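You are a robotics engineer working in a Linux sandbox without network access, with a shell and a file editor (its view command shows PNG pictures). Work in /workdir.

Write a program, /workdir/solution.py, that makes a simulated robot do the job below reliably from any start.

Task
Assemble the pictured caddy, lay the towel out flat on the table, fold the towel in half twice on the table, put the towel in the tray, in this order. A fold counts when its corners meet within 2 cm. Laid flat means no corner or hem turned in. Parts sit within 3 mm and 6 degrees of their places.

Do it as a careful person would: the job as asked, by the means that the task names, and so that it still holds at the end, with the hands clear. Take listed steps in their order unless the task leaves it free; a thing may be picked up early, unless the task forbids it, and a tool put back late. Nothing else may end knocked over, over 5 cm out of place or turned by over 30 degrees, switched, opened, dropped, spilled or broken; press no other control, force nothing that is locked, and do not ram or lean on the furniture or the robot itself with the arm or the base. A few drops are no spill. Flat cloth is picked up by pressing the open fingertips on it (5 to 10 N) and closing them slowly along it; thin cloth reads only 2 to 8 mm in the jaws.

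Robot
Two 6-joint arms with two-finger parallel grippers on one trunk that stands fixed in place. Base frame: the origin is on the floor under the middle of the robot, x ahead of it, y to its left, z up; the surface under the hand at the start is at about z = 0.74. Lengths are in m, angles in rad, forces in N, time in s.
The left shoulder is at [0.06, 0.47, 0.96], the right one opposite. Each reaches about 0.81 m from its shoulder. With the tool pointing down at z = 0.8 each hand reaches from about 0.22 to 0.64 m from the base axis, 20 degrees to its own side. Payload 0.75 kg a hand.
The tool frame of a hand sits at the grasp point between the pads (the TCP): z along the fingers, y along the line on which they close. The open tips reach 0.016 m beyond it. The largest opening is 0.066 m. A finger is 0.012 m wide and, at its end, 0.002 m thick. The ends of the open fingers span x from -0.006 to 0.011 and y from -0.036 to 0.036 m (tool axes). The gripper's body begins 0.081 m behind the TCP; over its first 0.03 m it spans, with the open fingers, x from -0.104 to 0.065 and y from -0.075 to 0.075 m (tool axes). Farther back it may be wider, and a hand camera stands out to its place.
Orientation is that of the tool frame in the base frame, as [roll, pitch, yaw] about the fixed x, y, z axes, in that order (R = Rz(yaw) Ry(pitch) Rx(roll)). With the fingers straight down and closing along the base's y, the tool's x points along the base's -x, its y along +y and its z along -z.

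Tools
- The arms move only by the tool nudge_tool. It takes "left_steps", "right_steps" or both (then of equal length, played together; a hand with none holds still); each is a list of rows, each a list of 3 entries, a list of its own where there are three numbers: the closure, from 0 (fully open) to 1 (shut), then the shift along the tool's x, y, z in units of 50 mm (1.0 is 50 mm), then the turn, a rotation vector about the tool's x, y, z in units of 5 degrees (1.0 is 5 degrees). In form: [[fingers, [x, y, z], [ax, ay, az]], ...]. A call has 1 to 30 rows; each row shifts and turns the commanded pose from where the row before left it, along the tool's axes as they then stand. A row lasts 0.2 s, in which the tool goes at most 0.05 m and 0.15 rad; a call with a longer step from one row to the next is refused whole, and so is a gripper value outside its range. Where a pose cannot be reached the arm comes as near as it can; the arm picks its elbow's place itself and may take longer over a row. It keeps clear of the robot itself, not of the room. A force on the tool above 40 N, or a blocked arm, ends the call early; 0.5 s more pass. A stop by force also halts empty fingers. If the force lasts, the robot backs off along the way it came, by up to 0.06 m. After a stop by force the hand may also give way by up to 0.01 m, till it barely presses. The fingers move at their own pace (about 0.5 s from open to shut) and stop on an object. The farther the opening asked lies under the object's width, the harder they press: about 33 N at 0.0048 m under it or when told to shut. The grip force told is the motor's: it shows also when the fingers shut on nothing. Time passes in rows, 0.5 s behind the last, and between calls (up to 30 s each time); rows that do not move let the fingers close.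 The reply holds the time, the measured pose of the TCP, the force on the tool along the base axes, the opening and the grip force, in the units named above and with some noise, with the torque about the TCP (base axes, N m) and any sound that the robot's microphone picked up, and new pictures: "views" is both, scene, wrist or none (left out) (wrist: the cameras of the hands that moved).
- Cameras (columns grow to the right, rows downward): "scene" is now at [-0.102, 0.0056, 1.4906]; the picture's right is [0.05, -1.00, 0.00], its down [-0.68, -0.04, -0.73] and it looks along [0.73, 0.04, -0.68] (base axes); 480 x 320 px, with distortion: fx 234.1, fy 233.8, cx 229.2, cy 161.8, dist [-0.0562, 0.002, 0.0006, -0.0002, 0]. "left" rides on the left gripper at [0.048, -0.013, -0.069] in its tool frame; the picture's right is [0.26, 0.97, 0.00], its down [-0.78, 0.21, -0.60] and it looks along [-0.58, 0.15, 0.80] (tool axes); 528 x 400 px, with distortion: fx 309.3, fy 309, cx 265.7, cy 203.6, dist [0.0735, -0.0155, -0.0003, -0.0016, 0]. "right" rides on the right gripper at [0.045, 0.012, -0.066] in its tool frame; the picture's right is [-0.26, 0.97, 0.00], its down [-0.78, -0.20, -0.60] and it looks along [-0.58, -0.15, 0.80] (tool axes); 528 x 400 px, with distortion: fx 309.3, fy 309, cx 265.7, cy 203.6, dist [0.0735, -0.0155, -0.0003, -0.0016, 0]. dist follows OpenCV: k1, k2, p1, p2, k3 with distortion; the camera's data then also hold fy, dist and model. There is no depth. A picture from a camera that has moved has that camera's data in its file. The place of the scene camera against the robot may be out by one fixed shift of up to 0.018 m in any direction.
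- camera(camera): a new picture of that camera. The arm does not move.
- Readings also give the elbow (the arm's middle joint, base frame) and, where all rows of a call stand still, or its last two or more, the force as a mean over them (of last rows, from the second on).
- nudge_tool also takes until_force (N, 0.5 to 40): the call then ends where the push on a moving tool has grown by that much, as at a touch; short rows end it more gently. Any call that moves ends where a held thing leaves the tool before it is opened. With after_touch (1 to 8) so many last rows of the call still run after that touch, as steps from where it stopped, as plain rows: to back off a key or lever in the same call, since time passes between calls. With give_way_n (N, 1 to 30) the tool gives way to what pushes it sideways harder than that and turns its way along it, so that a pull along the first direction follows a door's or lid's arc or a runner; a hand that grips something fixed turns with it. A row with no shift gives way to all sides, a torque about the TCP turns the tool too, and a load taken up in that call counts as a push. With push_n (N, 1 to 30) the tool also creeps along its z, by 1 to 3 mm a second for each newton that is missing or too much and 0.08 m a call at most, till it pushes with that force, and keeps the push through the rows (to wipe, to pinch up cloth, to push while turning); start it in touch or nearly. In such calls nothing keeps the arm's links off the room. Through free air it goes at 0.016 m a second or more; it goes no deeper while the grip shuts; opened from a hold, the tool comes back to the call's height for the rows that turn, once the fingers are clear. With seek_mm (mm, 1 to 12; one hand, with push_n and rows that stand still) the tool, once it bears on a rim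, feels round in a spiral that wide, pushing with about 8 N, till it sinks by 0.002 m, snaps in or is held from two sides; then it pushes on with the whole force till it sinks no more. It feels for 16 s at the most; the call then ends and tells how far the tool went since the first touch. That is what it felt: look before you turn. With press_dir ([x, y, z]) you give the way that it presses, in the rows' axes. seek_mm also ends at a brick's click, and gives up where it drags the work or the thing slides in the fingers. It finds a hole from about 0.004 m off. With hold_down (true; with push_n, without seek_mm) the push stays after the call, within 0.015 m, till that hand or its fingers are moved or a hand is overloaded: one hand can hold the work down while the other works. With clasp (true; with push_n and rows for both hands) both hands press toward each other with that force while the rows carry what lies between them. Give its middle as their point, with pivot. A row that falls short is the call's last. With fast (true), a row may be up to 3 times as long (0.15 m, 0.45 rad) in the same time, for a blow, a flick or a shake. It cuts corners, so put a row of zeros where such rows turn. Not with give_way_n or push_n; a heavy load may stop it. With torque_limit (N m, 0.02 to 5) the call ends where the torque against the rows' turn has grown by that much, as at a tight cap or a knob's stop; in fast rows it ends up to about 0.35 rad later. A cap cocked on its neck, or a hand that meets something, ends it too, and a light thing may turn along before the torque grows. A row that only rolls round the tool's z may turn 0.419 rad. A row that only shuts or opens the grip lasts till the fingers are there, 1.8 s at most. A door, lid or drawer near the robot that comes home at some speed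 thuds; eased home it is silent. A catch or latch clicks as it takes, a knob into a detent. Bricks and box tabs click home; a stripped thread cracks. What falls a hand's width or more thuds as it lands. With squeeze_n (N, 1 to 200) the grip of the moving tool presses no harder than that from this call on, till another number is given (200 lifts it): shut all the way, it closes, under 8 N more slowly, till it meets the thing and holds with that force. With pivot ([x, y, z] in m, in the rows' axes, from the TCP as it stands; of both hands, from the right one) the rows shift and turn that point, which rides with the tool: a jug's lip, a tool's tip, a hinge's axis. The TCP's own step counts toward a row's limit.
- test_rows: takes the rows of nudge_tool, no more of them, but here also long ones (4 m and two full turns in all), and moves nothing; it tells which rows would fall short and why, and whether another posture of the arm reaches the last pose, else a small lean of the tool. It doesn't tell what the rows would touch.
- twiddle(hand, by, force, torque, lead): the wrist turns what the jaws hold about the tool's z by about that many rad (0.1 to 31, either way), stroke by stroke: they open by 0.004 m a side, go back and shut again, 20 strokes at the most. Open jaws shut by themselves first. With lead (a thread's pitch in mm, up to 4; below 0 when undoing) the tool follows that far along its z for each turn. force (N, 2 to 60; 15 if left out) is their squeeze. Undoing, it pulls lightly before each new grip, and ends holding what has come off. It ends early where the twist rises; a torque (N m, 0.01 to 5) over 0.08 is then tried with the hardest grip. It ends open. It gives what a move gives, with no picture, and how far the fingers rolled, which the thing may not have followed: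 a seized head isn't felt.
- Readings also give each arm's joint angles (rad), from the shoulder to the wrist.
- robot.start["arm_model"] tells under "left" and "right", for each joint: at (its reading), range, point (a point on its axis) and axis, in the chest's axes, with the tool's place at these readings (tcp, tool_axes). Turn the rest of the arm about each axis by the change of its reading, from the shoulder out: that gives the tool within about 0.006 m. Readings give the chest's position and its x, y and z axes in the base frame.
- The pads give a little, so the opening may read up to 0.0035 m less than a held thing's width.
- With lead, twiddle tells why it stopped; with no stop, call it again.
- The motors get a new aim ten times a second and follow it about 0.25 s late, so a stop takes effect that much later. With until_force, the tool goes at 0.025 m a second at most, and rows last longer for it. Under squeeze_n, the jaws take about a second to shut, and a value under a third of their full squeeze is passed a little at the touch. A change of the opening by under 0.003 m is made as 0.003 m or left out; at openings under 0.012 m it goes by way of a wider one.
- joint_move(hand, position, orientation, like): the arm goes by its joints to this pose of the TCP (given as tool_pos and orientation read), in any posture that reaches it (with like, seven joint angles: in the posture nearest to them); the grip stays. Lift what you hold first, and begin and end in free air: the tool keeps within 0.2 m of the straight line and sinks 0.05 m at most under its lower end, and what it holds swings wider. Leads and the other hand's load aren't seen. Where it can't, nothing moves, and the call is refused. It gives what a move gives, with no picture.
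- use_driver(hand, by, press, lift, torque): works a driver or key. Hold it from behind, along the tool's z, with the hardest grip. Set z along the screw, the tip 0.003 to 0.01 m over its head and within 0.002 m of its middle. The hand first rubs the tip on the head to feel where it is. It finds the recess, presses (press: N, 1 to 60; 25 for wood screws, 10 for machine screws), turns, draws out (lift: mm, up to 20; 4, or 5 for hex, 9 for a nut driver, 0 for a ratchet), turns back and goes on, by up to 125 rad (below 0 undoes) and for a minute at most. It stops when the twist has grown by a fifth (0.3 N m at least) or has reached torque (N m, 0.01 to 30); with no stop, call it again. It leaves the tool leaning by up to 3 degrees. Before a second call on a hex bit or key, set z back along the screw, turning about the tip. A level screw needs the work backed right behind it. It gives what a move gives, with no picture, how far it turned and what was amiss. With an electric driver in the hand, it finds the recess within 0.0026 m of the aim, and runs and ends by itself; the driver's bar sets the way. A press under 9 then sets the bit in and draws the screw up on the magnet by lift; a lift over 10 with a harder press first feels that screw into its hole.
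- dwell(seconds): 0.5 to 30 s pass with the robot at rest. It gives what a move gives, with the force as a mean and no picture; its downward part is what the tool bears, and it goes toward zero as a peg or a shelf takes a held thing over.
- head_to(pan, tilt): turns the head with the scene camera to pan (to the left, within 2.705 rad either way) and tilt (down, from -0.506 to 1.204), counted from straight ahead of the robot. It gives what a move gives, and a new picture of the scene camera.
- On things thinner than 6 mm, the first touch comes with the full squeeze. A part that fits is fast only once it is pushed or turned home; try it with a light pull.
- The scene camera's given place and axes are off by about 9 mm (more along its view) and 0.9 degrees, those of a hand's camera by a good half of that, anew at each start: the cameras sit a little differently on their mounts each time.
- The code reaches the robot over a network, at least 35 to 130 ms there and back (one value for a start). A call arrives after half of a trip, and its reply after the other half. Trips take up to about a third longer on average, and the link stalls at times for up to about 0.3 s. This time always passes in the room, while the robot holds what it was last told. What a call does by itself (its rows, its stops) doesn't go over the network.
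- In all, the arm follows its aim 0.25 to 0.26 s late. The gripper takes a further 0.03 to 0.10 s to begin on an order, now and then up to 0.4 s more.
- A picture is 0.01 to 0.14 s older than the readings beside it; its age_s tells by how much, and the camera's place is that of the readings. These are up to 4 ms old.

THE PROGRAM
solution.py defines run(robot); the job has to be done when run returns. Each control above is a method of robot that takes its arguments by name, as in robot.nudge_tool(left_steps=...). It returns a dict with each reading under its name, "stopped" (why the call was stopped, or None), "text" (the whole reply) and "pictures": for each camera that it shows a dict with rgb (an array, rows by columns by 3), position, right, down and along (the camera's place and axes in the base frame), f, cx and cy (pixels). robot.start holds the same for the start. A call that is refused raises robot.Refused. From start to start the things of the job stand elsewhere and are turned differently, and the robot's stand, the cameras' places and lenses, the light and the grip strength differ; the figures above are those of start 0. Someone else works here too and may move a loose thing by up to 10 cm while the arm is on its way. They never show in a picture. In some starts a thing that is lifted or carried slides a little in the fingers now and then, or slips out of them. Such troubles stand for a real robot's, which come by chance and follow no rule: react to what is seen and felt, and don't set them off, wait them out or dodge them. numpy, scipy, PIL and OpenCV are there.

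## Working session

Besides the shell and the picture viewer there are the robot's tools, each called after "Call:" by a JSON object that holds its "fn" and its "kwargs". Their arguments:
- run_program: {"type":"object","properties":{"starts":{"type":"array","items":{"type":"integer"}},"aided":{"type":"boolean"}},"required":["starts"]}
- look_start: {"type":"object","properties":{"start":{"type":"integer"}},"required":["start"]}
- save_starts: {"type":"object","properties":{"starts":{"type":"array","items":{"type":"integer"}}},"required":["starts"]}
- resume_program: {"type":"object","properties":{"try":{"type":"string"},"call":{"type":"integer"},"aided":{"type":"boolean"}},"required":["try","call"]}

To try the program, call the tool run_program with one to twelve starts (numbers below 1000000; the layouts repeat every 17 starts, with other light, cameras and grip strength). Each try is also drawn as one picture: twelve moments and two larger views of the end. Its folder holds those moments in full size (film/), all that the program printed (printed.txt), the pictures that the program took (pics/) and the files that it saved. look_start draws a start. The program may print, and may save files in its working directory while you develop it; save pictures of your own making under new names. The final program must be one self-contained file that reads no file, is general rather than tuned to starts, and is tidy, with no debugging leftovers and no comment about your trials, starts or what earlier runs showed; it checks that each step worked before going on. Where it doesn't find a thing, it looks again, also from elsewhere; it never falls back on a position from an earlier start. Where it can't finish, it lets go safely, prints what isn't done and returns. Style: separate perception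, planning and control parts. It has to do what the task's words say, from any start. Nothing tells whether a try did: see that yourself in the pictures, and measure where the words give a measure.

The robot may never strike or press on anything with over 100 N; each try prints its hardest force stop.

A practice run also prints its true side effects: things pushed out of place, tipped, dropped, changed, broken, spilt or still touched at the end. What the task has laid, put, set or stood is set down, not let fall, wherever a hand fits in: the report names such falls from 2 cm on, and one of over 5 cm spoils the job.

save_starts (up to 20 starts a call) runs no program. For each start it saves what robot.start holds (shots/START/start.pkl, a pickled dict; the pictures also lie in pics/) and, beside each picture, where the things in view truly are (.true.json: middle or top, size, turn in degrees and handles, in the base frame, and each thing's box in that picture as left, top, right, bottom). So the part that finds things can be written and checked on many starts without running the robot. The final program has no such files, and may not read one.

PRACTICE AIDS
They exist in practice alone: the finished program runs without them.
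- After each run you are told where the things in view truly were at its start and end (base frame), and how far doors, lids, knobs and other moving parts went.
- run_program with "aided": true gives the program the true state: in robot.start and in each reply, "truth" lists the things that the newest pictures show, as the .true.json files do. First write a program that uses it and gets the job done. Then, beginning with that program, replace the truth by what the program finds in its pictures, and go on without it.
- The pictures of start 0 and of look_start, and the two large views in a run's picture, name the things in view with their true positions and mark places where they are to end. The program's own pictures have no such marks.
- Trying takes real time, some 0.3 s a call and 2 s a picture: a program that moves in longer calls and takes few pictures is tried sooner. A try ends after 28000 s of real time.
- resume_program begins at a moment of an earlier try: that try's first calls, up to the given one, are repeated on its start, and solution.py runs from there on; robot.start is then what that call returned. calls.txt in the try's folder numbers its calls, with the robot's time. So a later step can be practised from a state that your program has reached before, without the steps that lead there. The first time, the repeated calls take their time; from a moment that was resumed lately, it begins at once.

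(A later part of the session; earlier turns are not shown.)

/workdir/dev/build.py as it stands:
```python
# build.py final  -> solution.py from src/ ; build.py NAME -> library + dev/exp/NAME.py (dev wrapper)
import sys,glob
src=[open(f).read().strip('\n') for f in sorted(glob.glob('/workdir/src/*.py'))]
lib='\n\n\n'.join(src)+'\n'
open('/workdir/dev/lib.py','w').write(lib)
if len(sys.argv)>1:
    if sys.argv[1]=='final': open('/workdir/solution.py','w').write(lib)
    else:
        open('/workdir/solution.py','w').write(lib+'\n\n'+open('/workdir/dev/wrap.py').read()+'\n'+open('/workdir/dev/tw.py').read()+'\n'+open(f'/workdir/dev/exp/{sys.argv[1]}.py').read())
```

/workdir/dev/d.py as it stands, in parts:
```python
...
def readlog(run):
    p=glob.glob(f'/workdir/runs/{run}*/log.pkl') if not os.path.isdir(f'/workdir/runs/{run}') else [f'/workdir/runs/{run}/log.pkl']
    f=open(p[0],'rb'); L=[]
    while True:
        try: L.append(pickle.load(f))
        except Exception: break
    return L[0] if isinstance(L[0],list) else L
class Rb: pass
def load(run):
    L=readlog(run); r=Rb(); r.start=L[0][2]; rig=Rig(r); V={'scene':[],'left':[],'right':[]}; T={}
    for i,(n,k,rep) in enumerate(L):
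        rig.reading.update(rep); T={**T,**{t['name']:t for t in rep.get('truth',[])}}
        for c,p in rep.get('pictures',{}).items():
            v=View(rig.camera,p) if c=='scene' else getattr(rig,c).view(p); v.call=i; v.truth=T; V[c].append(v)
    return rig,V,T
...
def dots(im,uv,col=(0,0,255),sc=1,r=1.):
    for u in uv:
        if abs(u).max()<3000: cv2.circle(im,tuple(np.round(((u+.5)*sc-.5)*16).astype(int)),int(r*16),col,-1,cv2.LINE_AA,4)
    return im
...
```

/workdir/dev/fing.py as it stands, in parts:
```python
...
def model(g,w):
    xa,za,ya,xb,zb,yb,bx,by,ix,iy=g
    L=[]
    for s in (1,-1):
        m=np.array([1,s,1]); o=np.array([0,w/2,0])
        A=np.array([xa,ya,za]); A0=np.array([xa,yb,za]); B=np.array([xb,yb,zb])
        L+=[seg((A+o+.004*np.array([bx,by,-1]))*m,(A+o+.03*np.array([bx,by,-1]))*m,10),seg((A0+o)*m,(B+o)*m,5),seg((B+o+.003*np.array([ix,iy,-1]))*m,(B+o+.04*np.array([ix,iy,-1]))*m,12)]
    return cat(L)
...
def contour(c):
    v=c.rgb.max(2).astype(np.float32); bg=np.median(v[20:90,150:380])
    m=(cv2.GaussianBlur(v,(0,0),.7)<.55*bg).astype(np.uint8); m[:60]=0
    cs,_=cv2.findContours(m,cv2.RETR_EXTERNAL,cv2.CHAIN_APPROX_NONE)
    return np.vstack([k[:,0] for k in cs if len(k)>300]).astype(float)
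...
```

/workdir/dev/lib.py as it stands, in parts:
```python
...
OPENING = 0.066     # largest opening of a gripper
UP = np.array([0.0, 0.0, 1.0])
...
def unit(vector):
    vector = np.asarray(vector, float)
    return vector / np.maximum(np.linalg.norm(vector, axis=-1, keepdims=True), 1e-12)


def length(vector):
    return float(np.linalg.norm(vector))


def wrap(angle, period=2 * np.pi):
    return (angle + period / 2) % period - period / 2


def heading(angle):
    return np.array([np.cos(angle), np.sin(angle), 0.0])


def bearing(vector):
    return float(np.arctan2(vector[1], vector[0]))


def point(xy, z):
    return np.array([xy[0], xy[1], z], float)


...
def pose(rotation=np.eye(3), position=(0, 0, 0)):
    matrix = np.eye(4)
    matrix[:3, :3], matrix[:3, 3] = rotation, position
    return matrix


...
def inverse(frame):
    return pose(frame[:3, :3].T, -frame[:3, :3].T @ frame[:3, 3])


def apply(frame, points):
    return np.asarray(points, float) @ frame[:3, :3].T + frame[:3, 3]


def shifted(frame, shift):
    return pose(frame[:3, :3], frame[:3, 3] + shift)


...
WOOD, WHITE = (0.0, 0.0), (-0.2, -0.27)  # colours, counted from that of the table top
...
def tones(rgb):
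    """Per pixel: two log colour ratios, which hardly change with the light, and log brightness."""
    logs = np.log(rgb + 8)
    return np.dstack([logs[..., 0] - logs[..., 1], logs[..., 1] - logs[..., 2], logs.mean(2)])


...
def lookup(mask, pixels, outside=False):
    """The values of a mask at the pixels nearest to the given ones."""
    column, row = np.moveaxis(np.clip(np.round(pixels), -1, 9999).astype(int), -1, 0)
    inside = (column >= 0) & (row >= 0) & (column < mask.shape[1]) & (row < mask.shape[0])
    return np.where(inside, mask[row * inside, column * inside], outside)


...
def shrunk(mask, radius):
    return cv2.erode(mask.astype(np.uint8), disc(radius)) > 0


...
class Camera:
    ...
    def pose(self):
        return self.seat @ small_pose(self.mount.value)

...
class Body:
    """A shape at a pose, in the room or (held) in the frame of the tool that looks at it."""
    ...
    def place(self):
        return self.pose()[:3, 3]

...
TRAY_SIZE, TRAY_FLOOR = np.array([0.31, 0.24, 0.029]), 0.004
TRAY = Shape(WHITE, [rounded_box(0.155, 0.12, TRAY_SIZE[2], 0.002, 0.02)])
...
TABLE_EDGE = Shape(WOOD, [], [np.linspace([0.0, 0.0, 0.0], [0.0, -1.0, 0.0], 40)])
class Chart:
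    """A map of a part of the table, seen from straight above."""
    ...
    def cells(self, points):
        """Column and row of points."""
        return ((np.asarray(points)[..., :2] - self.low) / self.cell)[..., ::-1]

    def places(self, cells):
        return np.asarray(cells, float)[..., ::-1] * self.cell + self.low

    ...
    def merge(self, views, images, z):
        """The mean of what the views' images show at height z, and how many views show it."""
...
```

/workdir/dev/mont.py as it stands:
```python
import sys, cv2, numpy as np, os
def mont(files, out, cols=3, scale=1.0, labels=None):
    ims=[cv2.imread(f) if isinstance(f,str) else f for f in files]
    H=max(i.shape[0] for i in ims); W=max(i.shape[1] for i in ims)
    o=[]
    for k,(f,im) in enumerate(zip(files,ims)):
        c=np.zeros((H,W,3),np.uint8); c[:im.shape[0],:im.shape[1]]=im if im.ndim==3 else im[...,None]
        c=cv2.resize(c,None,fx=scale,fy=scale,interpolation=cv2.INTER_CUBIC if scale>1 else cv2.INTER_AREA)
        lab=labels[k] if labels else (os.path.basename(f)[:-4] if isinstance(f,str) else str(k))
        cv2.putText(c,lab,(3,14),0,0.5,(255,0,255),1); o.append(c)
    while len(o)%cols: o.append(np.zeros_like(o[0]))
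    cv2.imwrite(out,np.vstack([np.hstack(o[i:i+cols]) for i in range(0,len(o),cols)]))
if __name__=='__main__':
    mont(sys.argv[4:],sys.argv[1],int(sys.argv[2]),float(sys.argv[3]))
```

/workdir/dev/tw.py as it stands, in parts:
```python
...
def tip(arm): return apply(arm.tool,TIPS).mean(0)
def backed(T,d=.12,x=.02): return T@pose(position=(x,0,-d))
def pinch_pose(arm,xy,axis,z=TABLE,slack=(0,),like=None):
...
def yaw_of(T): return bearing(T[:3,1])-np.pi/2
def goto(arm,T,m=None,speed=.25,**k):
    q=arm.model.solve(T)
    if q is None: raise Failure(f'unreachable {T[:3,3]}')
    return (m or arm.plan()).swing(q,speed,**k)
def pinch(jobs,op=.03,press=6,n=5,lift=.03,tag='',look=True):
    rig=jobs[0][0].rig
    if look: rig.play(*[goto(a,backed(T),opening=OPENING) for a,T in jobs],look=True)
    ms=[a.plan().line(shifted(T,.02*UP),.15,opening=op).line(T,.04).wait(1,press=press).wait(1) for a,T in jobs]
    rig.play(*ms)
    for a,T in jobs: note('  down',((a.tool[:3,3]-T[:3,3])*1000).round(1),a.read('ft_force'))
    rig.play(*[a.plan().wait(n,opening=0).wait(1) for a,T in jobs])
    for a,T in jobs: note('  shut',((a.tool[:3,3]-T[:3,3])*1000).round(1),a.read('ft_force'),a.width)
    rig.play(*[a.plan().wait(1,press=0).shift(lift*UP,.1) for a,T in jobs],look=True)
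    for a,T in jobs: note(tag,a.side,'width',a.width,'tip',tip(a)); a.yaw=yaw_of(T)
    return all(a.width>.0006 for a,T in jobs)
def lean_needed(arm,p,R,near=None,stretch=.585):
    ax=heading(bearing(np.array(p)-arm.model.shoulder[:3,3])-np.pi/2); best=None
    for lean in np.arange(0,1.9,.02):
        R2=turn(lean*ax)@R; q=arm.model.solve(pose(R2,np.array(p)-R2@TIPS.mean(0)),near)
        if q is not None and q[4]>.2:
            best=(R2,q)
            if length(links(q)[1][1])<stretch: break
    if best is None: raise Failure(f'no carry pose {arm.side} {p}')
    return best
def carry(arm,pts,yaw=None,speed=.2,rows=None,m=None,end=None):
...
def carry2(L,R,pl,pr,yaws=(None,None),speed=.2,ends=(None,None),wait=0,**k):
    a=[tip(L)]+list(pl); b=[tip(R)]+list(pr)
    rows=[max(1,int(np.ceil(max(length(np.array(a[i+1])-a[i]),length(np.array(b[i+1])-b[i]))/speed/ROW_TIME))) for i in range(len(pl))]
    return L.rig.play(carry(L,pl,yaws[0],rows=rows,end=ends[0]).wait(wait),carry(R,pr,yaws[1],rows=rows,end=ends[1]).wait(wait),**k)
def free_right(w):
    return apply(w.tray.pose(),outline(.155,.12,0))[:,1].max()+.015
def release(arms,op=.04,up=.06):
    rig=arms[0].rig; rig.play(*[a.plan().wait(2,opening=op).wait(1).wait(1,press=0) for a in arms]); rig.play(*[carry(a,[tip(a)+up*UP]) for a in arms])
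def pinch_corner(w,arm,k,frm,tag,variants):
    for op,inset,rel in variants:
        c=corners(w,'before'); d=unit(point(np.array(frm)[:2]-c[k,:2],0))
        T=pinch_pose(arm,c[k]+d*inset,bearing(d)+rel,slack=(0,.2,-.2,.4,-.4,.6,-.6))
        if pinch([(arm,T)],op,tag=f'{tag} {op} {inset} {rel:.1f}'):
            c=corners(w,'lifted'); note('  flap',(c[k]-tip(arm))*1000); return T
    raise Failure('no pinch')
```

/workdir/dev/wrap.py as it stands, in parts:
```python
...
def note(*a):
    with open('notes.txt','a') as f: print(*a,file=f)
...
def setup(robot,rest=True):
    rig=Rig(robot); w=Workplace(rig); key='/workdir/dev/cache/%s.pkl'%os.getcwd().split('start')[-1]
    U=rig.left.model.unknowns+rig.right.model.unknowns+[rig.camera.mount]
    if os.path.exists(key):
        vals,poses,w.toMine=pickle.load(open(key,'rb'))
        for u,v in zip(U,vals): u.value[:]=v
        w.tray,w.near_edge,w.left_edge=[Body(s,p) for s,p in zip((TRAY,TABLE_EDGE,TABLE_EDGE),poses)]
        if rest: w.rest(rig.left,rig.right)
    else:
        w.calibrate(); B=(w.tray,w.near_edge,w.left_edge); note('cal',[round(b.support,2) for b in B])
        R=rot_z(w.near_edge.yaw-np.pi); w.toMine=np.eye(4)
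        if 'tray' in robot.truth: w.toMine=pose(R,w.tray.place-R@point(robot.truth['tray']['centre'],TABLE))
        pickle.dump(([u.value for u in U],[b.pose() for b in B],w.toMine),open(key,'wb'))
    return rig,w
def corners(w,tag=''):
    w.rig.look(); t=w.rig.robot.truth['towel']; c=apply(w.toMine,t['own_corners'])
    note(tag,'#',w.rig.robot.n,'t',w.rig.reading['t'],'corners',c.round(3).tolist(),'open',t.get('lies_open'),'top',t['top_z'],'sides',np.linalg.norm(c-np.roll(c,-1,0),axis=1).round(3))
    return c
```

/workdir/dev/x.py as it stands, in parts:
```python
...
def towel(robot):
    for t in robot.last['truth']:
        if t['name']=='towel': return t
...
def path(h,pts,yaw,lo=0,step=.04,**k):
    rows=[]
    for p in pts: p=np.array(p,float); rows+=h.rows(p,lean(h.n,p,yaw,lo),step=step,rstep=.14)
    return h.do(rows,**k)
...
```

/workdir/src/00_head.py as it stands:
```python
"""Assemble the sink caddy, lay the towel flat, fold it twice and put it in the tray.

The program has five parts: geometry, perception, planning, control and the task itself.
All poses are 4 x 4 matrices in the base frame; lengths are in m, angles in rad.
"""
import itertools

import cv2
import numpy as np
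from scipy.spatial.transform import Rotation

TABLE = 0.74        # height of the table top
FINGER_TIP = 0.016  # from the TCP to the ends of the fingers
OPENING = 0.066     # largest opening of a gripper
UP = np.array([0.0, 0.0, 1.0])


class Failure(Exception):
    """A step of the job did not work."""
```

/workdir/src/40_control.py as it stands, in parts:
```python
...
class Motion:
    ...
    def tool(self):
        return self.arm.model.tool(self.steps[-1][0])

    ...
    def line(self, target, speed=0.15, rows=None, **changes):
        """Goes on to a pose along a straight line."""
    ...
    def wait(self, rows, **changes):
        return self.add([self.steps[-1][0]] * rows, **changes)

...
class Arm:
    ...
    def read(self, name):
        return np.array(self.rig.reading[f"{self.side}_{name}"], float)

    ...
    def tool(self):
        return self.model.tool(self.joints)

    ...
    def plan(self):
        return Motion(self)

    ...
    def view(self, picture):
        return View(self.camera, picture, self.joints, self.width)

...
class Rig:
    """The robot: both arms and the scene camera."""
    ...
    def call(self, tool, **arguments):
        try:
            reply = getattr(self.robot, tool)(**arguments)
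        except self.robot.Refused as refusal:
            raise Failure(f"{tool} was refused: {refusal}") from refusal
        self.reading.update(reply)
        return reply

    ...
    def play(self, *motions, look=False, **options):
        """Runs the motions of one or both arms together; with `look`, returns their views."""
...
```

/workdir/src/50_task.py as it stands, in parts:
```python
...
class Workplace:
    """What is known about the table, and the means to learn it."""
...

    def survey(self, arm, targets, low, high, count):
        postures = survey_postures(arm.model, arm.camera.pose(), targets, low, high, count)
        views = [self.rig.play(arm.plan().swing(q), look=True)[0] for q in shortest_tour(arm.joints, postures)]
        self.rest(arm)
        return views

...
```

View /workdir/view/a.png

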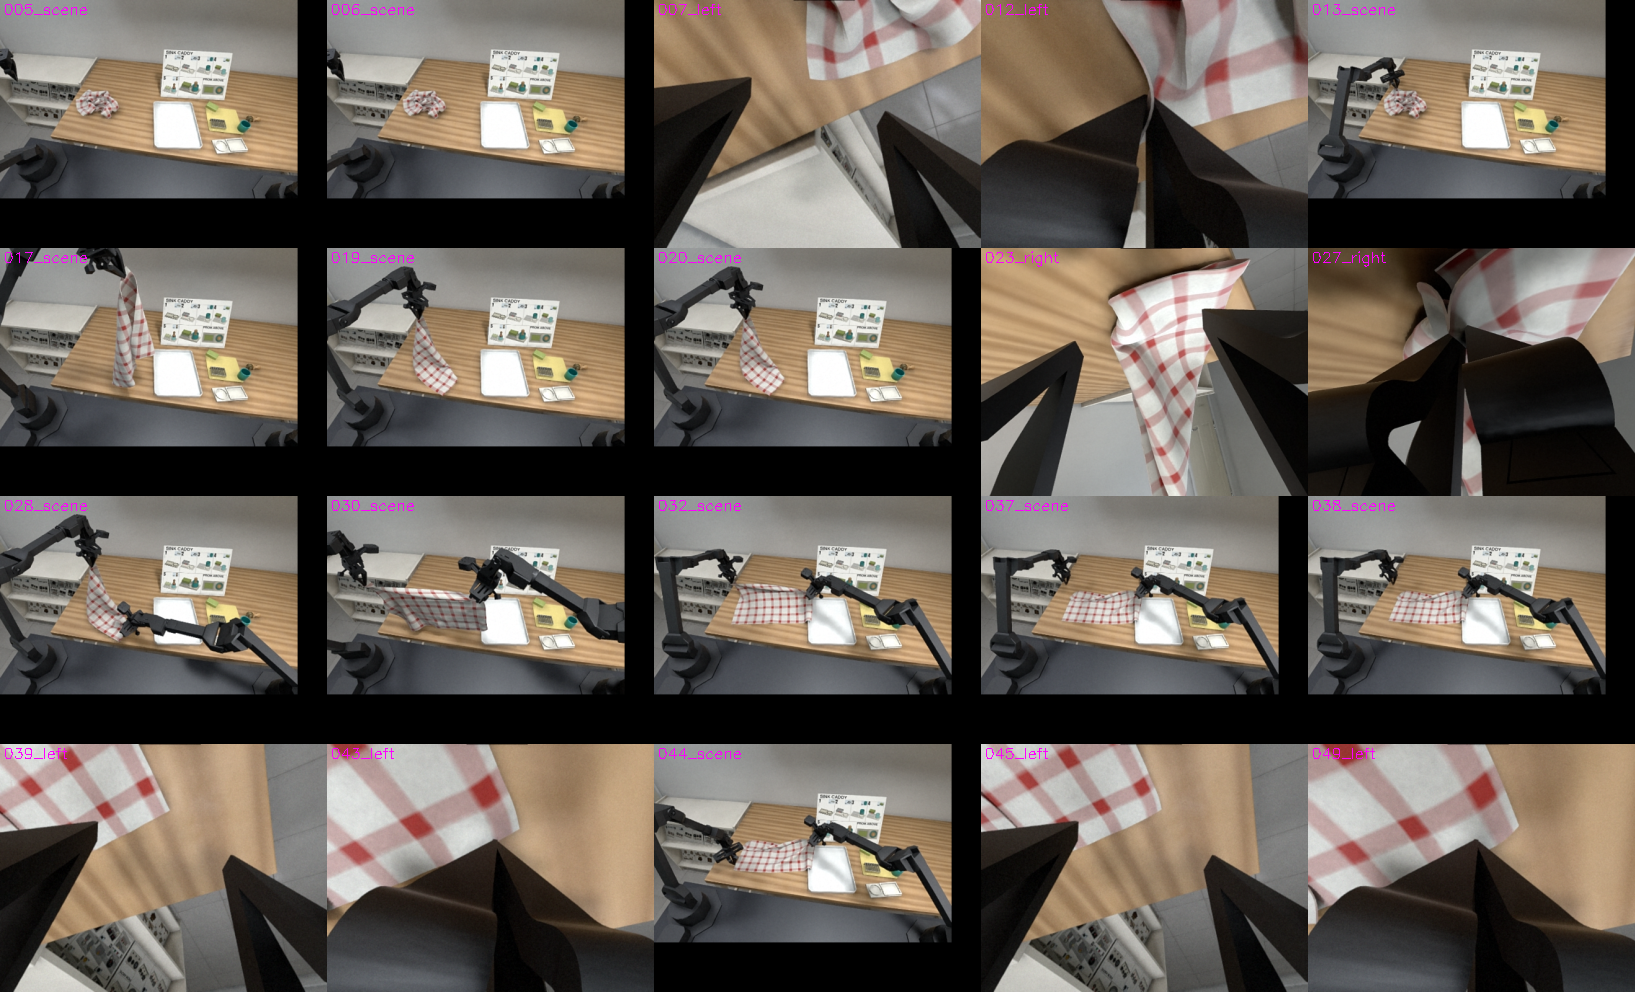

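```bash
cd /workdir && cat > src/24_cloth.py <<'E'
# ======================================================================================
# Perception: the towel
# ======================================================================================

CLOTH = TABLE + 0.002  # height of flat cloth


def clothness(view):
    """0 on the wood, 1 on the towel, whose red and white checks are both bluer than the wood."""
    return np.clip(view.tones[..., 1] / WHITE[1], 0, 1)


def fit_line(points):
    """A point on the best line through the points, its direction and their scatter round it."""
    middle = points.mean(0)
    _, spread, axes = np.linalg.svd(points - middle, full_matrices=False)
    return middle, axes[0] * np.sign(axes[0] @ (points[-1] - points[0])), spread[1] / np.sqrt(len(points))


def crossing(first, second):
    """Where two lines, each a point and a direction, meet."""
    steps = np.linalg.lstsq(np.column_stack([first[1], -second[1]]), second[0] - first[0], rcond=None)[0]
    return first[0] + steps[0] * first[1]


class Tip:
    """A point of the towel's outline, with the heading from it into the cloth."""

    def __init__(self, contour, index, reach):
        sides = [contour[(index + way * np.arange(reach // 6, reach)) % len(contour)] for way in (1, -1)]
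        lines = [fit_line(side) for side in sides]
        self.place = contour[index]
        if length(crossing(*lines) - self.place) < 0.006:
            self.place = crossing(*lines)
        self.inward = bearing(lines[0][1] + lines[1][1])
        self.angle = float(np.arccos(np.clip(lines[0][1] @ lines[1][1], -1, 1)))
        self.roughness = max(line[2] for line in lines)

    def inside(self, depth):
        return self.place + depth * heading(self.inward)[:2]


class Outline:
    """The towel's outline on a chart of the table, as far as the views show it."""

    STEP = 0.001  # distance between the points of the contour

    def __init__(self, views, chart, bare, z=CLOTH):
        """`bare` tells for places whether there is nothing but the table top under the towel."""
        share, count = chart.merge(views, [clothness(view) for view in views], z)
        self.chart, self.known = chart, (count > 0) & bare(chart.xy)
        found, labels, stats, _ = cv2.connectedComponentsWithStats(np.uint8((share > 0.5) & self.known))
        if found < 2:
            raise Failure("the towel is not in view")
        self.mask = labels == 1 + stats[1:, cv2.CC_STAT_AREA].argmax()
        border = max(cv2.findContours(np.uint8(self.mask), cv2.RETR_EXTERNAL, cv2.CHAIN_APPROX_NONE)[0], key=len)
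        border = np.float32(chart.places(border[:, 0]))
        border = gaussian_filter1d(border, 1.0, axis=0, mode="wrap")
        closed = np.vstack([border, border[:1]])
        run = np.r_[0, np.cumsum(np.linalg.norm(np.diff(closed, axis=0), axis=1))]
        self.contour = np.stack([np.interp(np.arange(0, run[-1], self.STEP), run, c) for c in closed.T], -1)
        self.sure = lookup(shrunk(np.pad(self.known, 1), 2)[1:-1, 1:-1], chart.cells(self.contour))

    def tips(self, reach=0.035, widest=2.2):
        """The points at which the outline turns outward through less than the angle `widest`."""
        count, steps = len(self.contour), round(reach / self.STEP)
        ahead, behind = (unit(np.roll(self.contour, way * steps * 2 // 3, 0) - self.contour) for way in (-1, 1))
        angles = np.arccos(np.clip((ahead * behind).sum(1), -1, 1))
        convex = lookup(self.mask, self.chart.cells(self.contour + unit(ahead + behind) * reach / 4))
        angles[~convex] = np.pi
        sharpest = angles == minimum_filter1d(angles, steps, mode="wrap")
        sure = minimum_filter1d(self.sure, steps, mode="wrap")
        return [Tip(self.contour, i, steps) for i in range(count) if sharpest[i] and sure[i] and angles[i] < widest]
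E
sed -i 's/^from scipy.spatial.transform/from scipy.ndimage import gaussian_filter1d, minimum_filter1d\nfrom scipy.spatial.transform/' src/00_head.py
python - <<'E'
p='/workdir/src/50_task.py'; s=open(p).read()
s=s.replace('''    def survey(self''','''    def bare(self, places):
        """Whether these places lie on the table and beside the tray."""
        points = np.concatenate([places[..., :2], np.full((*places.shape[:-1], 1), TABLE)], -1)
        near, left, tray = (apply(inverse(body.pose()), points) for body in (self.near_edge, self.left_edge, self.tray))
        beside = (np.abs(tray[..., :2]) > TRAY_SIZE[:2] / 2 + 0.004).any(-1)
        return (near[..., 0] < -0.004) & (left[..., 0] < -0.004) & beside

    def survey(self''')
open(p,'w').write(s)
p='/workdir/dev/wrap.py'; s=open(p).read()
s=s.replace('''    rig=Rig(robot); w=Workplace(rig); key='/workdir/dev/cache/%s.pkl'%os.getcwd().split('start')[-1]
''','''    num=os.getcwd().split('start')[-1]; key='/workdir/dev/cache/%s.pkl'%num; k0='/workdir/dev/cache/start_%s.pkl'%num; now=robot.start
    if now['t']>0:
        rest=False; robot.start=pickle.load(open(k0 if os.path.exists(k0) else f'/workdir/shots/{num}/start.pkl','rb'))
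    else: pickle.dump(now,open(k0,'wb'))
    rig=Rig(robot); w=Workplace(rig); rig.reading.update(now); w.number=int(num)
    for a in (rig.left,rig.right): a.opening=0. if a.read('gripper_force')>3 or a.width<.001 else a.width; a.yaw=bearing(a.tool[:3,1])-np.pi/2
''')
open(p,'w').write(s)
p='/workdir/dev/d.py'; s=open(p).read()
s=s.replace('''    L=readlog(run); r=Rb(); r.start=L[0][2]; rig=Rig(r); V=''','''    L=readlog(run); r=Rb(); r.start=L[0][2]; num=glob.glob(f'/workdir/runs/{run}*')[0].split('start')[-1]; k0=f'/workdir/dev/cache/start_{num}.pkl'
    if r.start['t']>0: r.start=pickle.load(open(k0 if os.path.exists(k0) else f'/workdir/shots/{num}/start.pkl','rb'))
    rig=Rig(r); w=rig.w=Workplace(rig)
    if os.path.exists(f'/workdir/dev/cache/{num}.pkl'):
        vals,poses,w.toMine=pickle.load(open(f'/workdir/dev/cache/{num}.pkl','rb'))
        for u,v in zip(rig.left.model.unknowns+rig.right.model.unknowns+[rig.camera.mount],vals): u.value[:]=v
        w.tray,w.near_edge,w.left_edge=[Body(s,p) for s,p in zip((TRAY,TABLE_EDGE,TABLE_EDGE),poses)]
    V=''')
s+='''
def topview(views,chart,z=.742):
    return np.uint8(np.dstack([chart.merge(views,[v.smooth[...,c] for v in views],z)[0] for c in (2,1,0)]))
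def flip(im): return np.ascontiguousarray(im[::-1,::-1])
def drawtips(o,views,sc=1,truth=None,tips=None):
    im=cv2.resize(topview(views,o.chart),None,fx=sc,fy=sc); c=o.chart.cells
    dots(im,c(o.contour[o.sure])[::3],(0,255,0),sc,.6); dots(im,c(o.contour[~o.sure])[::3],(255,0,0),sc,.6)
    for t in (o.tips() if tips is None else tips): dots(im,c([t.inside(d) for d in (0,.004,.008,.012)]),(0,0,0),sc,1.5)
    if truth is not None: dots(im,c(truth),(255,0,255),sc,2)
    return flip(im)
def tile(ims,cols,name='a'):
    H=max(i.shape[0] for i in ims); W=max(i.shape[1] for i in ims); ims=[np.pad(i,((0,H-i.shape[0]+2),(0,W-i.shape[1]+2),(0,0))) for i in ims]
    ims+=[0*ims[0]]*(-len(ims)%cols); cv2.imwrite(f'/workdir/view/{name}.png',np.vstack([np.hstack(ims[i:i+cols]) for i in range(0,len(ims),cols)]))
'''
open(p,'w').write(s)
E
cd dev; python build.py; cat > t5.py <<'E'
from d import *
ims=[]
for s in (0,1,2,3,4,8):
    rig,V,T=load(f'012_start{s}'); w=rig.w
    v=V['scene'][1]; c=apply(w.toMine,v.truth['towel']['own_corners'])
    o=Outline([v],Chart((.3,c[3,1]-.35),(.75,c[3,1]+.1),.002),w.bare); ims.append(drawtips(o,[v],1,c))
    v=V['left'][1]; o=Outline([v],Chart(c[3,:2]-.11,c[3,:2]+.11,.001),w.bare); ims.append(drawtips(o,[v],1,c))
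    print(s,[(((t.place-c[3,:2])*1000).round(1),round(np.degrees(t.angle)),round(t.roughness*1000,1)) for t in o.tips() if length(t.place-c[3,:2])<.02])
tile(ims,6)
E
python t5.py
```

```text
0 [(array([11.9, 15.9]), 85, np.float64(0.3))]
1 [(array([1. , 2.7]), 92, np.float64(0.6))]
2 [(array([-0.6,  8.4]), 82, np.float64(0.6))]
3 [(array([ 0.4, -1.6]), 93, np.float64(0.2))]
4 [(array([2.8, 0.5]), 90, np.float64(0.4))]
8 [(array([3.2, 4.3]), 93, np.float64(0.3))]
```

View /workdir/view/a.png

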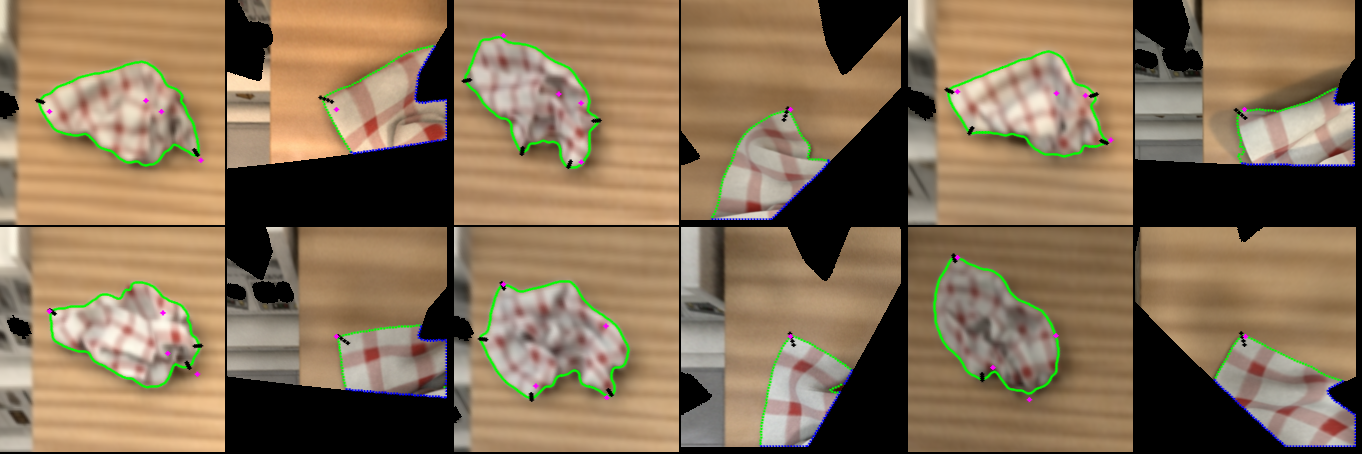

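```bash
cd /workdir/dev; python - <<'E'
from d import *
for s in (0,1,2,3,4,5,6,7,8,9,10,11,13):
    vals,poses,toMine=pickle.load(open(f'cache/{s}.pkl','rb'))
    T={t['name']:t for f in glob.glob(f'/workdir/shots/{s}/**/*.true.json',recursive=True) for t in (lambda j: j if isinstance(j,list) else j.get('things',j))(json.load(open(f)))}
    tb=T['table']; tr=T.get('tray') or T.get('towel tray'); B=inverse(toMine)
    print(s,'tray',((poses[0][:2,3]-np.array(tr.get('centre') or tr['top'])[:2])*1000).round(1),'yaw',round(np.degrees(wrap(bearing(poses[0][:3,0])-np.radians(tr['yaw']+90),np.pi)),1),'near yaw %.2f left yaw %.2f'%(np.degrees(wrap(bearing(poses[1][:3,0])-np.pi)),np.degrees(bearing(poses[2][:3,0]))-90),'near %.1f left %.1f'%(1000*((B@poses[1])[0,3]-tb['top'][0]+.4),1000*((B@poses[2])[1,3]-tb['top'][1]-.895)))
rig,V,T=load('012_start0'); print(V['scene'][1].truth['towel']); print(V['left'][1].truth['towel'])
E
```

```text
0 tray [-4.9 -3.5] yaw 0.0 near yaw -0.06 left yaw -0.77 near 0.7 left 1.6
1 tray [-0.9  0.1] yaw -0.3 near yaw -0.25 left yaw -0.42 near -0.5 left 1.7
2 tray [-1.7 -0.5] yaw -0.4 near yaw 0.26 left yaw 0.22 near 0.8 left 0.6
3 tray [2.  4.8] yaw 0.2 near yaw 0.41 left yaw 0.06 near 1.3 left -1.3
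4 tray [-1.5 -0.7] yaw 0.1 near yaw -0.06 left yaw 0.01 near 0.7 left -2.4
5 tray [5.7 2.9] yaw 0.1 near yaw 0.44 left yaw 0.34 near -1.1 left 1.1
6 tray [-3.  -3.6] yaw -0.6 near yaw -0.19 left yaw -0.54 near 0.7 left -0.3
7 tray [-2.2 -3.8] yaw -0.2 near yaw -0.11 left yaw -0.06 near 0.7 left 0.5
8 tray [4.4 2.1] yaw 0.3 near yaw -0.03 left yaw -0.27 near 1.0 left 3.8
9 tray [1.4 1.1] yaw 0.4 near yaw 0.09 left yaw -0.05 near 0.3 left -1.5
10 tray [-3.1 -0.4] yaw -0.7 near yaw -0.12 left yaw -0.92 near 0.6 left -2.2
11 tray [ 9.5 -0.5] yaw 0.6 near yaw 0.20 left yaw -0.30 near 0.7 left 2.4
13 tray [-4.1 -1. ] yaw -0.8 near yaw -0.31 left yaw -0.60 near 0.6 left 1.6
{'name': 'towel', 'centre': [0.507, 0.237, 0.761], 'corners': [[0.476, 0.389, 0.766], [0.433, 0.115, 0.752], [0.549, 0.145, 0.741], [0.538, 0.428, 0.75]], 'top_z': 0.818, 'own_corners': [[0.552, 0.225, 0.741], [0.433, 0.115, 0.752], [0.53, 0.194, 0.797], [0.53, 0.418, 0.741]], 'lies_open': 0.25}
{'name': 'towel', 'centre': [0.507, 0.237, 0.761], 'corners': [[0.476, 0.389, 0.766], [0.433, 0.115, 0.752], [0.549, 0.145, 0.741], [0.538, 0.428, 0.75]], 'top_z': 0.818, 'own_corners': [[0.552, 0.225, 0.741], [0.433, 0.115, 0.752], [0.53, 0.194, 0.797], [0.53, 0.418, 0.741]], 'lies_open': 0.25}
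```

```bash
cd /workdir/dev && python - <<'E'
s=open('tw.py').read()
a=s.index('def pinch(jobs'); b=s.index('def lean_needed')
s=s[:a]+'''def pinch(jobs,op=.045,press=7,n=8,lift=.03,tag=''):
    rig=jobs[0][0].rig; g=1-op/OPENING; Z=[0,0,0]
    rig.play(*[a.plan().line(shifted(T,.025*UP),.15,opening=op).line(shifted(T,.005*UP),.06) for a,T in jobs])
    rows=[[g,Z,Z]]*7+[[float(x),Z,Z] for x in np.linspace(g,1,n+1)[1:]]+[[1,Z,Z]]
    k={}
    if len(jobs)==1: k['press_dir']=(jobs[0][1][:3,:3].T@-UP).tolist()
    r=rig.call('nudge_tool',**{a.side+'_steps':rows for a,T in jobs},push_n=press,**k); t=[]
    for a,T in jobs: t.append(f"{tag} {a.side} err {((a.tool[:3,3]-T[:3,3])*1000).round(1)} F {a.read('ft_force')[2]} shut {a.width}")
    r=rig.call('nudge_tool',**{a.side+'_steps':[[1,(T[:3,:3].T@UP*d/.05).tolist(),Z] for d in (.012,.01,.01,.012)] for a,T in jobs},views='wrist')
    for (a,T),x in zip(jobs,t): note(x,'up',a.width,'z',tip(a)[2].round(3),r['stopped']); a.yaw=yaw_of(T); a.command=None; a.opening=0.
    return all(a.width>.0006 for a,T in jobs)
def find_tips(w,jobs):
    # jobs: (arm, guess xy, inward, rel axis)
    Ts=[pinch_pose(a,np.array(p)[:2]+.02*heading(d)[:2],d+rel,slack=SLACK) for a,p,d,rel in jobs]
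    V=w.rig.play(*[goto(j[0],backed(T),opening=OPENING) for j,T in zip(jobs,Ts)],look=True); out=[]
    for v,(a,p,d,rel) in zip(V,jobs):
        p=np.array(p)[:2]; ts=[t for t in Outline([v],Chart(p-.1,p+.1,.001),w.bare).tips() if length(t.place-p)<.04]
        t=min(ts,key=lambda t:length(t.place-p)) if ts else None
        if t: note('  tip',a.side,((t.place-p)*1000).round(0),'angle',round(np.degrees(t.angle)),'inward',round(np.degrees(t.inward)),'rough',round(t.roughness*1000,1))
        else: note('  no tip',a.side); t=Tip.__new__(Tip); t.place=p; t.inward=d
        out.append(t)
    return out
SLACK=(0,.2,-.2,.4,-.4,.6,-.6,.8,-.8)
'''+s[b:]
a=s.index('def pinch_corner')
s=s[:a]+'''def pinch_corner(w,arm,k,frm,tag,variants):
    for op,inset,rel,F,n in variants:
        c=corners(w,'before'); t,=find_tips(w,[(arm,c[k],bearing(np.array(frm)[:2]-c[k,:2]),rel)])
        T=pinch_pose(arm,t.inside(inset),t.inward+rel,slack=SLACK)
        if pinch([(arm,T)],op,F,n,tag=f'{tag} {op} {inset} {rel:.1f} {F} {n}'):
            c=corners(w,'lifted'); note('  flap',((c[k]-tip(arm))*1000).round(0)); return T
    raise Failure('no pinch')
def pinch_near(w,ks,variants,tag='N'):
    L,R=w.rig.left,w.rig.right
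    for op,inset,rel,F,n in variants:
        c=corners(w,'before'); e=bearing(c[ks[0]]-c[ks[1]])-np.pi/2
        ts=find_tips(w,[(L,c[ks[0]],e-np.pi/4,rel),(R,c[ks[1]],e+np.pi/4,-rel)]); J=[]
        for a,t,sg in zip((L,R),ts,(1,-1)):
            p=t.inside(inset) if np.isscalar(inset) else t.place+(inset[0]*heading(t.inward+sg*np.pi/4)+inset[1]*heading(t.inward-sg*np.pi/4))[:2]
            J.append((a,pinch_pose(a,p,t.inward+sg*rel,slack=SLACK)))
        ok=pinch(J,op,F,n,tag=f'{tag} {op} {inset} {rel:.1f} {F} {n}')
        c=corners(w,'lifted'); note('  flap',[((c[k]-tip(a))*1000).round(0) for a,k in zip((L,R),ks)])
        if ok: return J
        w.rig.play(*[a.plan().line(shifted(T,.004*UP),.06) for a,T in J]); release([L,R])
    return None
'''
open('tw.py','w').write(s)
E
cat > exp/t3.py <<'E'
Va=(.045,.03,0,7,8); Vb=(.06,.04,0,7,10); Vc=(.03,.024,0,7,5); Vd=(.045,.02,0,7,8)
@guarded
def run(robot):
    rig,w=setup(robot); L,R=rig.left,rig.right; y0=free_right(w); xn=w.near_edge.place[0]
    V=[[Va,Vb,Vb],[Vc,Va,Vb],[Vd,Va,Vb]][w.number%3]
    c=corners(w,'start'); mid=apply(w.toMine,robot.truth['towel']['centre'])
    k=max(range(4),key=lambda i:length((c[i]-mid)[:2])-10*(c[i,2]-.741)); note('corner',k)
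    pinch_corner(w,L,k,mid,'A',V)
    p=np.array([xn-.04,y0+.04,TABLE]); u=heading(.25); o=(k+2)%4
    rig.play(carry(L,[tip(L)+[0,0,.15],point(.5*(p+tip(L)),1.31),p+[0,0,.57]],bearing(u)-np.pi/2,.25).wait(2)); c=corners(w,'hung')
    rig.play(carry(L,[p+.05*u+.54*UP,p+.22*u+.42*UP,p+.4*u+.36*UP],speed=.15)); c=corners(w,'trail')
    pinch_corner(w,R,o,tip(L),'C',V)
    ym=y0+.22; D=.49/2
    carry2(L,R,[[xn+.2,ym+.12,1.14],[xn+.05,ym+D,1.04]],[[xn+.08,ym-D,1.0],[xn+.05,ym-D,1.04]],yaws=(np.pi/4*np.sign(L.yaw),None),wait=3); c=corners(w,'stretched'); note(L.read('ft_force'),R.read('ft_force'),L.width,R.width)
    way=[(.05,1.0),(.14,.95),(.3,.83)]
    carry2(L,R,[[xn+x,ym+D,z] for x,z in way],[[xn+x,ym-D,z] for x,z in way],speed=.15); c=corners(w,'laid'); note(L.width,R.width)
    b=k^1
    rig.play(carry(L,[point(tip(L)+[.02,-.02,0],.755)])); release([L]); c=corners(w,'released')
    pinch_corner(w,L,b,c[b]+unit(c[k]-c[b])+unit(c[o]-c[b]),'B',V)
    D=.40/2; ym=y0+.245
    carry2(L,R,[tip(L)+[.03,.03,.15],[xn+.1,ym+D,1.11],[xn+.05,ym+D,1.11]],[tip(R)+[-.05,0,.08],[xn+.1,ym-D,1.11],[xn+.05,ym-D,1.11]],wait=3); c=corners(w,'curtain'); note(L.width,R.width)
    way=[(.05,1.06),(.13,1.0),(.27,.87),(.29,.77)]
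    carry2(L,R,[[xn+x,ym+D,z] for x,z in way],[[xn+x,ym-D,z] for x,z in way],speed=.15); c=corners(w,'hem'); note(L.width,R.width)
    release([L,R]); w.rest(L,R); c=corners(w,'rough')
E
python build.py t3
```

```text
(no output)
```

Call:
{"fn": "run_program", "kwargs": {"starts": [0,1,2,3,4,8], "aided": true}}

```text
start 0: the program ran to its end; ended at 131 s after 58 calls; force stops 0; side effects: none; picture: runs/013_start0/film.png
truly, at the start (base frame, m): sink caddy middle [0.32, -0.445, 0.751], turned -92.0 degrees; soap grid middle [0.445, -0.431, 0.758], turned -84.0 degrees; brush cup middle [0.457, -0.567, 0.773], turned 96.0 degrees; olive soap middle [0.575, -0.41, 0.76], turned -93.0 degrees; pot brush middle [0.642, -0.639, 0.756], turned 52.0 degrees; towel middle [0.507, 0.237, 0.761], its own corners [[0.552, 0.225, 0.741], [0.433, 0.115, 0.752], [0.53, 0.194, 0.797], [0.53, 0.418, 0.741]], 25% lying open; table top [0.645, -0.41, 0.74], turned 90.0 degrees; towel tray top [0.474, -0.194, 0.744], turned -96.0 degrees; tray middle [0.474, -0.194, 0.754], turned -96.0 degrees; yellow soap board middle [0.496, -0.469, 0.744], turned -84.0 degrees
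truly, at the end (base frame, m): sink caddy middle [0.32, -0.445, 0.751], turned -92.0 degrees; soap grid middle [0.445, -0.431, 0.758], turned -84.0 degrees; brush cup middle [0.457, -0.567, 0.773], turned 96.0 degrees; olive soap middle [0.575, -0.41, 0.76], turned -93.0 degrees; pot brush middle [0.642, -0.639, 0.756], turned 52.0 degrees; towel middle [0.485, 0.196, 0.742], its own corners [[0.34, -0.034, 0.741], [0.507, 0.019, 0.752], [0.614, 0.415, 0.744], [0.356, 0.437, 0.756]], 75% lying open; table top [0.645, -0.41, 0.74], turned 90.0 degrees; towel tray top [0.474, -0.194, 0.744], turned -96.0 degrees

start 1: the program ran to its end; ended at 117 s after 52 calls; force stops 0; side effects: none; picture: runs/013_start1/film.png
truly, at the start (base frame, m): sink caddy middle [0.382, -0.482, 0.751], turned 73.0 degrees; soap grid middle [0.548, -0.432, 0.758], turned -6.0 degrees; brush cup middle [0.506, -0.5, 0.773], turned -93.0 degrees; olive soap middle [0.642, -0.377, 0.76], turned 99.0 degrees; pot brush middle [0.578, -0.516, 0.79], turned 177.0 degrees; towel middle [0.515, 0.301, 0.762], its own corners [[0.542, 0.238, 0.745], [0.424, 0.237, 0.741], [0.56, 0.283, 0.781], [0.676, 0.394, 0.741]], 25% lying open; table top [0.695, -0.36, 0.74], turned 90.0 degrees; towel tray top [0.542, -0.145, 0.744], turned -77.0 degrees; tray middle [0.542, -0.145, 0.754], turned -77.0 degrees; yellow soap board middle [0.556, -0.445, 0.744], turned -93.0 degrees
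truly, at the end (base frame, m): sink caddy middle [0.382, -0.482, 0.751], turned 73.0 degrees; soap grid middle [0.548, -0.432, 0.758], turned -6.0 degrees; brush cup middle [0.506, -0.5, 0.773], turned -93.0 degrees; olive soap middle [0.642, -0.377, 0.76], turned 99.0 degrees; pot brush middle [0.578, -0.516, 0.79], turned 177.0 degrees; towel middle [0.576, 0.311, 0.756], its own corners [[0.482, 0.327, 0.741], [0.579, 0.068, 0.741], [0.551, 0.484, 0.741], [0.481, 0.428, 0.755]], 29% lying open; table top [0.695, -0.36, 0.74], turned 90.0 degrees; towel tray top [0.542, -0.145, 0.744], turned -77.0 degrees

start 2: the program ran to its end; ended at 106 s after 46 calls; force stops 0; side effects: none; picture: runs/013_start2/film.png
truly, at the start (base frame, m): sink caddy middle [0.326, -0.555, 0.751], turned 109.0 degrees; soap grid middle [0.405, -0.396, 0.754], turned 16.0 degrees; brush cup middle [0.578, -0.541, 0.773], turned -121.0 degrees; olive soap middle [0.581, -0.392, 0.76], turned -74.0 degrees; pot brush middle [0.642, -0.472, 0.776], turned -90.0 degrees; towel middle [0.513, 0.254, 0.763], its own corners [[0.561, 0.186, 0.749], [0.472, 0.136, 0.742], [0.566, 0.244, 0.769], [0.57, 0.442, 0.741]], 24% lying open; table top [0.645, -0.41, 0.74], turned 90.0 degrees; towel tray top [0.425, -0.187, 0.744], turned -89.0 degrees; tray middle [0.425, -0.187, 0.754], turned -89.0 degrees; yellow soap board middle [0.505, -0.465, 0.744], turned -90.0 degrees
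truly, at the end (base frame, m): sink caddy middle [0.326, -0.555, 0.751], turned 109.0 degrees; soap grid middle [0.405, -0.396, 0.754], turned 16.0 degrees; brush cup middle [0.578, -0.541, 0.773], turned -121.0 degrees; olive soap middle [0.581, -0.392, 0.76], turned -74.0 degrees; pot brush middle [0.642, -0.472, 0.776], turned -90.0 degrees; towel middle [0.469, 0.186, 0.744], its own corners [[0.323, -0.052, 0.741], [0.58, -0.029, 0.758], [0.579, 0.422, 0.745], [0.35, 0.416, 0.751]], 72% lying open; table top [0.645, -0.41, 0.74], turned 90.0 degrees; towel tray top [0.425, -0.187, 0.744], turned -89.0 degrees

start 3: the program ran to its end; ended at 44 s after 18 calls; force stops 0; side effects: tea towel is still touched; picture: runs/013_start3/film.png
truly, at the start (base frame, m): sink caddy middle [0.319, -0.424, 0.751], turned -62.0 degrees; soap grid middle [0.44, -0.306, 0.758], turned 89.0 degrees; brush cup middle [0.454, -0.474, 0.77], turned -71.0 degrees; olive soap middle [0.566, -0.333, 0.76], turned -179.0 degrees; pot brush middle [0.552, -0.405, 0.79], turned 113.0 degrees; towel middle [0.513, 0.357, 0.765], its own corners [[0.578, 0.318, 0.742], [0.455, 0.25, 0.769], [0.497, 0.309, 0.809], [0.583, 0.545, 0.741]], 24% lying open; table top [0.645, -0.31, 0.74], turned 90.0 degrees; towel tray top [0.469, -0.088, 0.744], turned -106.0 degrees; tray middle [0.469, -0.088, 0.754], turned -106.0 degrees; yellow soap board middle [0.505, -0.365, 0.744], turned -90.0 degrees
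truly, at the end (base frame, m): sink caddy middle [0.319, -0.424, 0.751], turned -62.0 degrees; soap grid middle [0.44, -0.306, 0.758], turned 89.0 degrees; brush cup middle [0.454, -0.474, 0.77], turned -71.0 degrees; olive soap middle [0.566, -0.333, 0.76], turned -179.0 degrees; pot brush middle [0.552, -0.405, 0.79], turned 113.0 degrees; towel middle [0.524, 0.201, 0.863], its own corners [[0.486, 0.139, 0.741], [0.334, 0.146, 0.741], [0.538, 0.246, 0.812], [0.606, 0.224, 1.098]], 21% lying open; towel tray top [0.469, -0.088, 0.744], turned -106.0 degrees; tray middle [0.469, -0.088, 0.754], turned -106.0 degrees
EXC nch_pose(arm,t.inside(inset),t.inward+rel,slack=SLACK)
  File "solution.py", line 1129, in pinch_pose
    if best is None: raise Failure(f'no pinch pose {xy} {axis}')
                     ^^^^^^^^^^^^^^^^^^^^^^^^^^^^^^^^^^^^^^^^^^^
<run_path>.Failure: no pinch pose [0.3515 0.1677] 0.910540177893736

start 4: the program ran to its end; ended at 88 s after 41 calls; force stops 0; side effects: tea towel is still touched; picture: runs/013_start4/film.png
truly, at the start (base frame, m): sink caddy middle [0.333, -0.363, 0.751], turned 102.0 degrees; soap grid middle [0.458, -0.322, 0.758], turned -90.0 degrees; brush cup middle [0.45, -0.456, 0.773], turned -23.0 degrees; olive soap middle [0.586, -0.308, 0.76], turned -123.0 degrees; pot brush middle [0.528, -0.546, 0.756], turned -11.0 degrees; towel middle [0.501, 0.383, 0.759], its own corners [[0.552, 0.311, 0.741], [0.409, 0.309, 0.741], [0.432, 0.451, 0.741], [0.635, 0.516, 0.741]], 30% lying open; table top [0.645, -0.31, 0.74], turned 90.0 degrees; towel tray top [0.431, -0.082, 0.744], turned -83.0 degrees; tray middle [0.431, -0.082, 0.754], turned -83.0 degrees
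truly, at the end (base frame, m): sink caddy middle [0.333, -0.363, 0.751], turned 102.0 degrees; soap grid middle [0.458, -0.322, 0.758], turned -90.0 degrees; brush cup middle [0.45, -0.456, 0.773], turned -23.0 degrees; olive soap middle [0.586, -0.308, 0.76], turned -123.0 degrees; pot brush middle [0.528, -0.546, 0.756], turned -11.0 degrees; towel middle [0.357, 0.163, 0.854], its own corners [[0.175, 0.083, 0.823], [0.293, 0.121, 1.092], [0.261, 0.311, 0.741], [0.572, 0.245, 0.741]], 31% lying open; table top [0.645, -0.31, 0.74], turned 90.0 degrees; towel tray top [0.431, -0.082, 0.744], turned -83.0 degrees; tray middle [0.431, -0.082, 0.754], turned -83.0 degrees
EXC                ~~~~~~~~~~~^^^^^^^^^^^^^^^^^^^^^^^^^^
  File "solution.py", line 1166, in lean_needed
    if best is None: raise Failure(f'no carry pose {arm.side} {p}')
                     ^^^^^^^^^^^^^^^^^^^^^^^^^^^^^^^^^^^^^^^^^^^^^^
<run_path>.Failure: no carry pose right [0.5339 0.1154 0.77  ]

start 8: the program ran to its end; ended at 112 s after 44 calls; force stops 0; side effects: tea towel is still touched; picture: runs/013_start8/film.png
truly, at the start (base frame, m): sink caddy middle [0.325, -0.493, 0.751], turned -61.0 degrees; soap grid middle [0.505, -0.4, 0.758], turned -91.0 degrees; brush cup middle [0.461, -0.481, 0.773], turned -91.0 degrees; olive soap middle [0.598, -0.413, 0.76], turned -176.0 degrees; pot brush middle [0.555, -0.483, 0.79], turned -91.0 degrees; towel middle [0.501, 0.326, 0.759], its own corners [[0.527, 0.235, 0.741], [0.399, 0.288, 0.774], [0.463, 0.361, 0.747], [0.683, 0.432, 0.741]], 28% lying open; table top [0.645, -0.36, 0.74], turned 90.0 degrees; towel tray top [0.476, -0.14, 0.744], turned -80.0 degrees; tray middle [0.476, -0.14,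 0.754], turned -80.0 degrees; yellow soap board middle [0.509, -0.424, 0.744], turned -91.0 degrees
truly, at the end (base frame, m): sink caddy middle [0.325, -0.493, 0.751], turned -61.0 degrees; soap grid middle [0.505, -0.4, 0.758], turned -91.0 degrees; brush cup middle [0.461, -0.481, 0.773], turned -91.0 degrees; olive soap middle [0.598, -0.413, 0.76], turned -176.0 degrees; towel middle [0.48, 0.211, 0.764], its own corners [[0.321, 0.117, 0.741], [0.511, 0.002, 0.883], [0.305, 0.327, 0.742], [0.584, 0.457, 0.741]], 55% lying open; table top [0.645, -0.36, 0.74], turned 90.0 degrees; towel tray top [0.476, -0.14, 0.744], turned -80.0 degrees; tray middle [0.476, -0.14, 0.754], turned -80.0 degrees; caddy leaflet middle [0.808, -0.247, 0.873], turned -90.0 degrees; yellow soap board middle [0.509, -0.424, 0.744], turned -91.0 degrees
EXC ^^^^^^^^^^^^^^^^^^^^^^^^^^^^^^^^^^^^^^^^^^^^^^^^^^^^^^
  File "solution.py", line 1006, in play
    raise Failure(f"a move was stopped: {reply['stopped']}")
<run_path>.Failure: a move was stopped: stopped in row 3 (left hand): the held thing left the tool; the commanded pose is now the measured one
```

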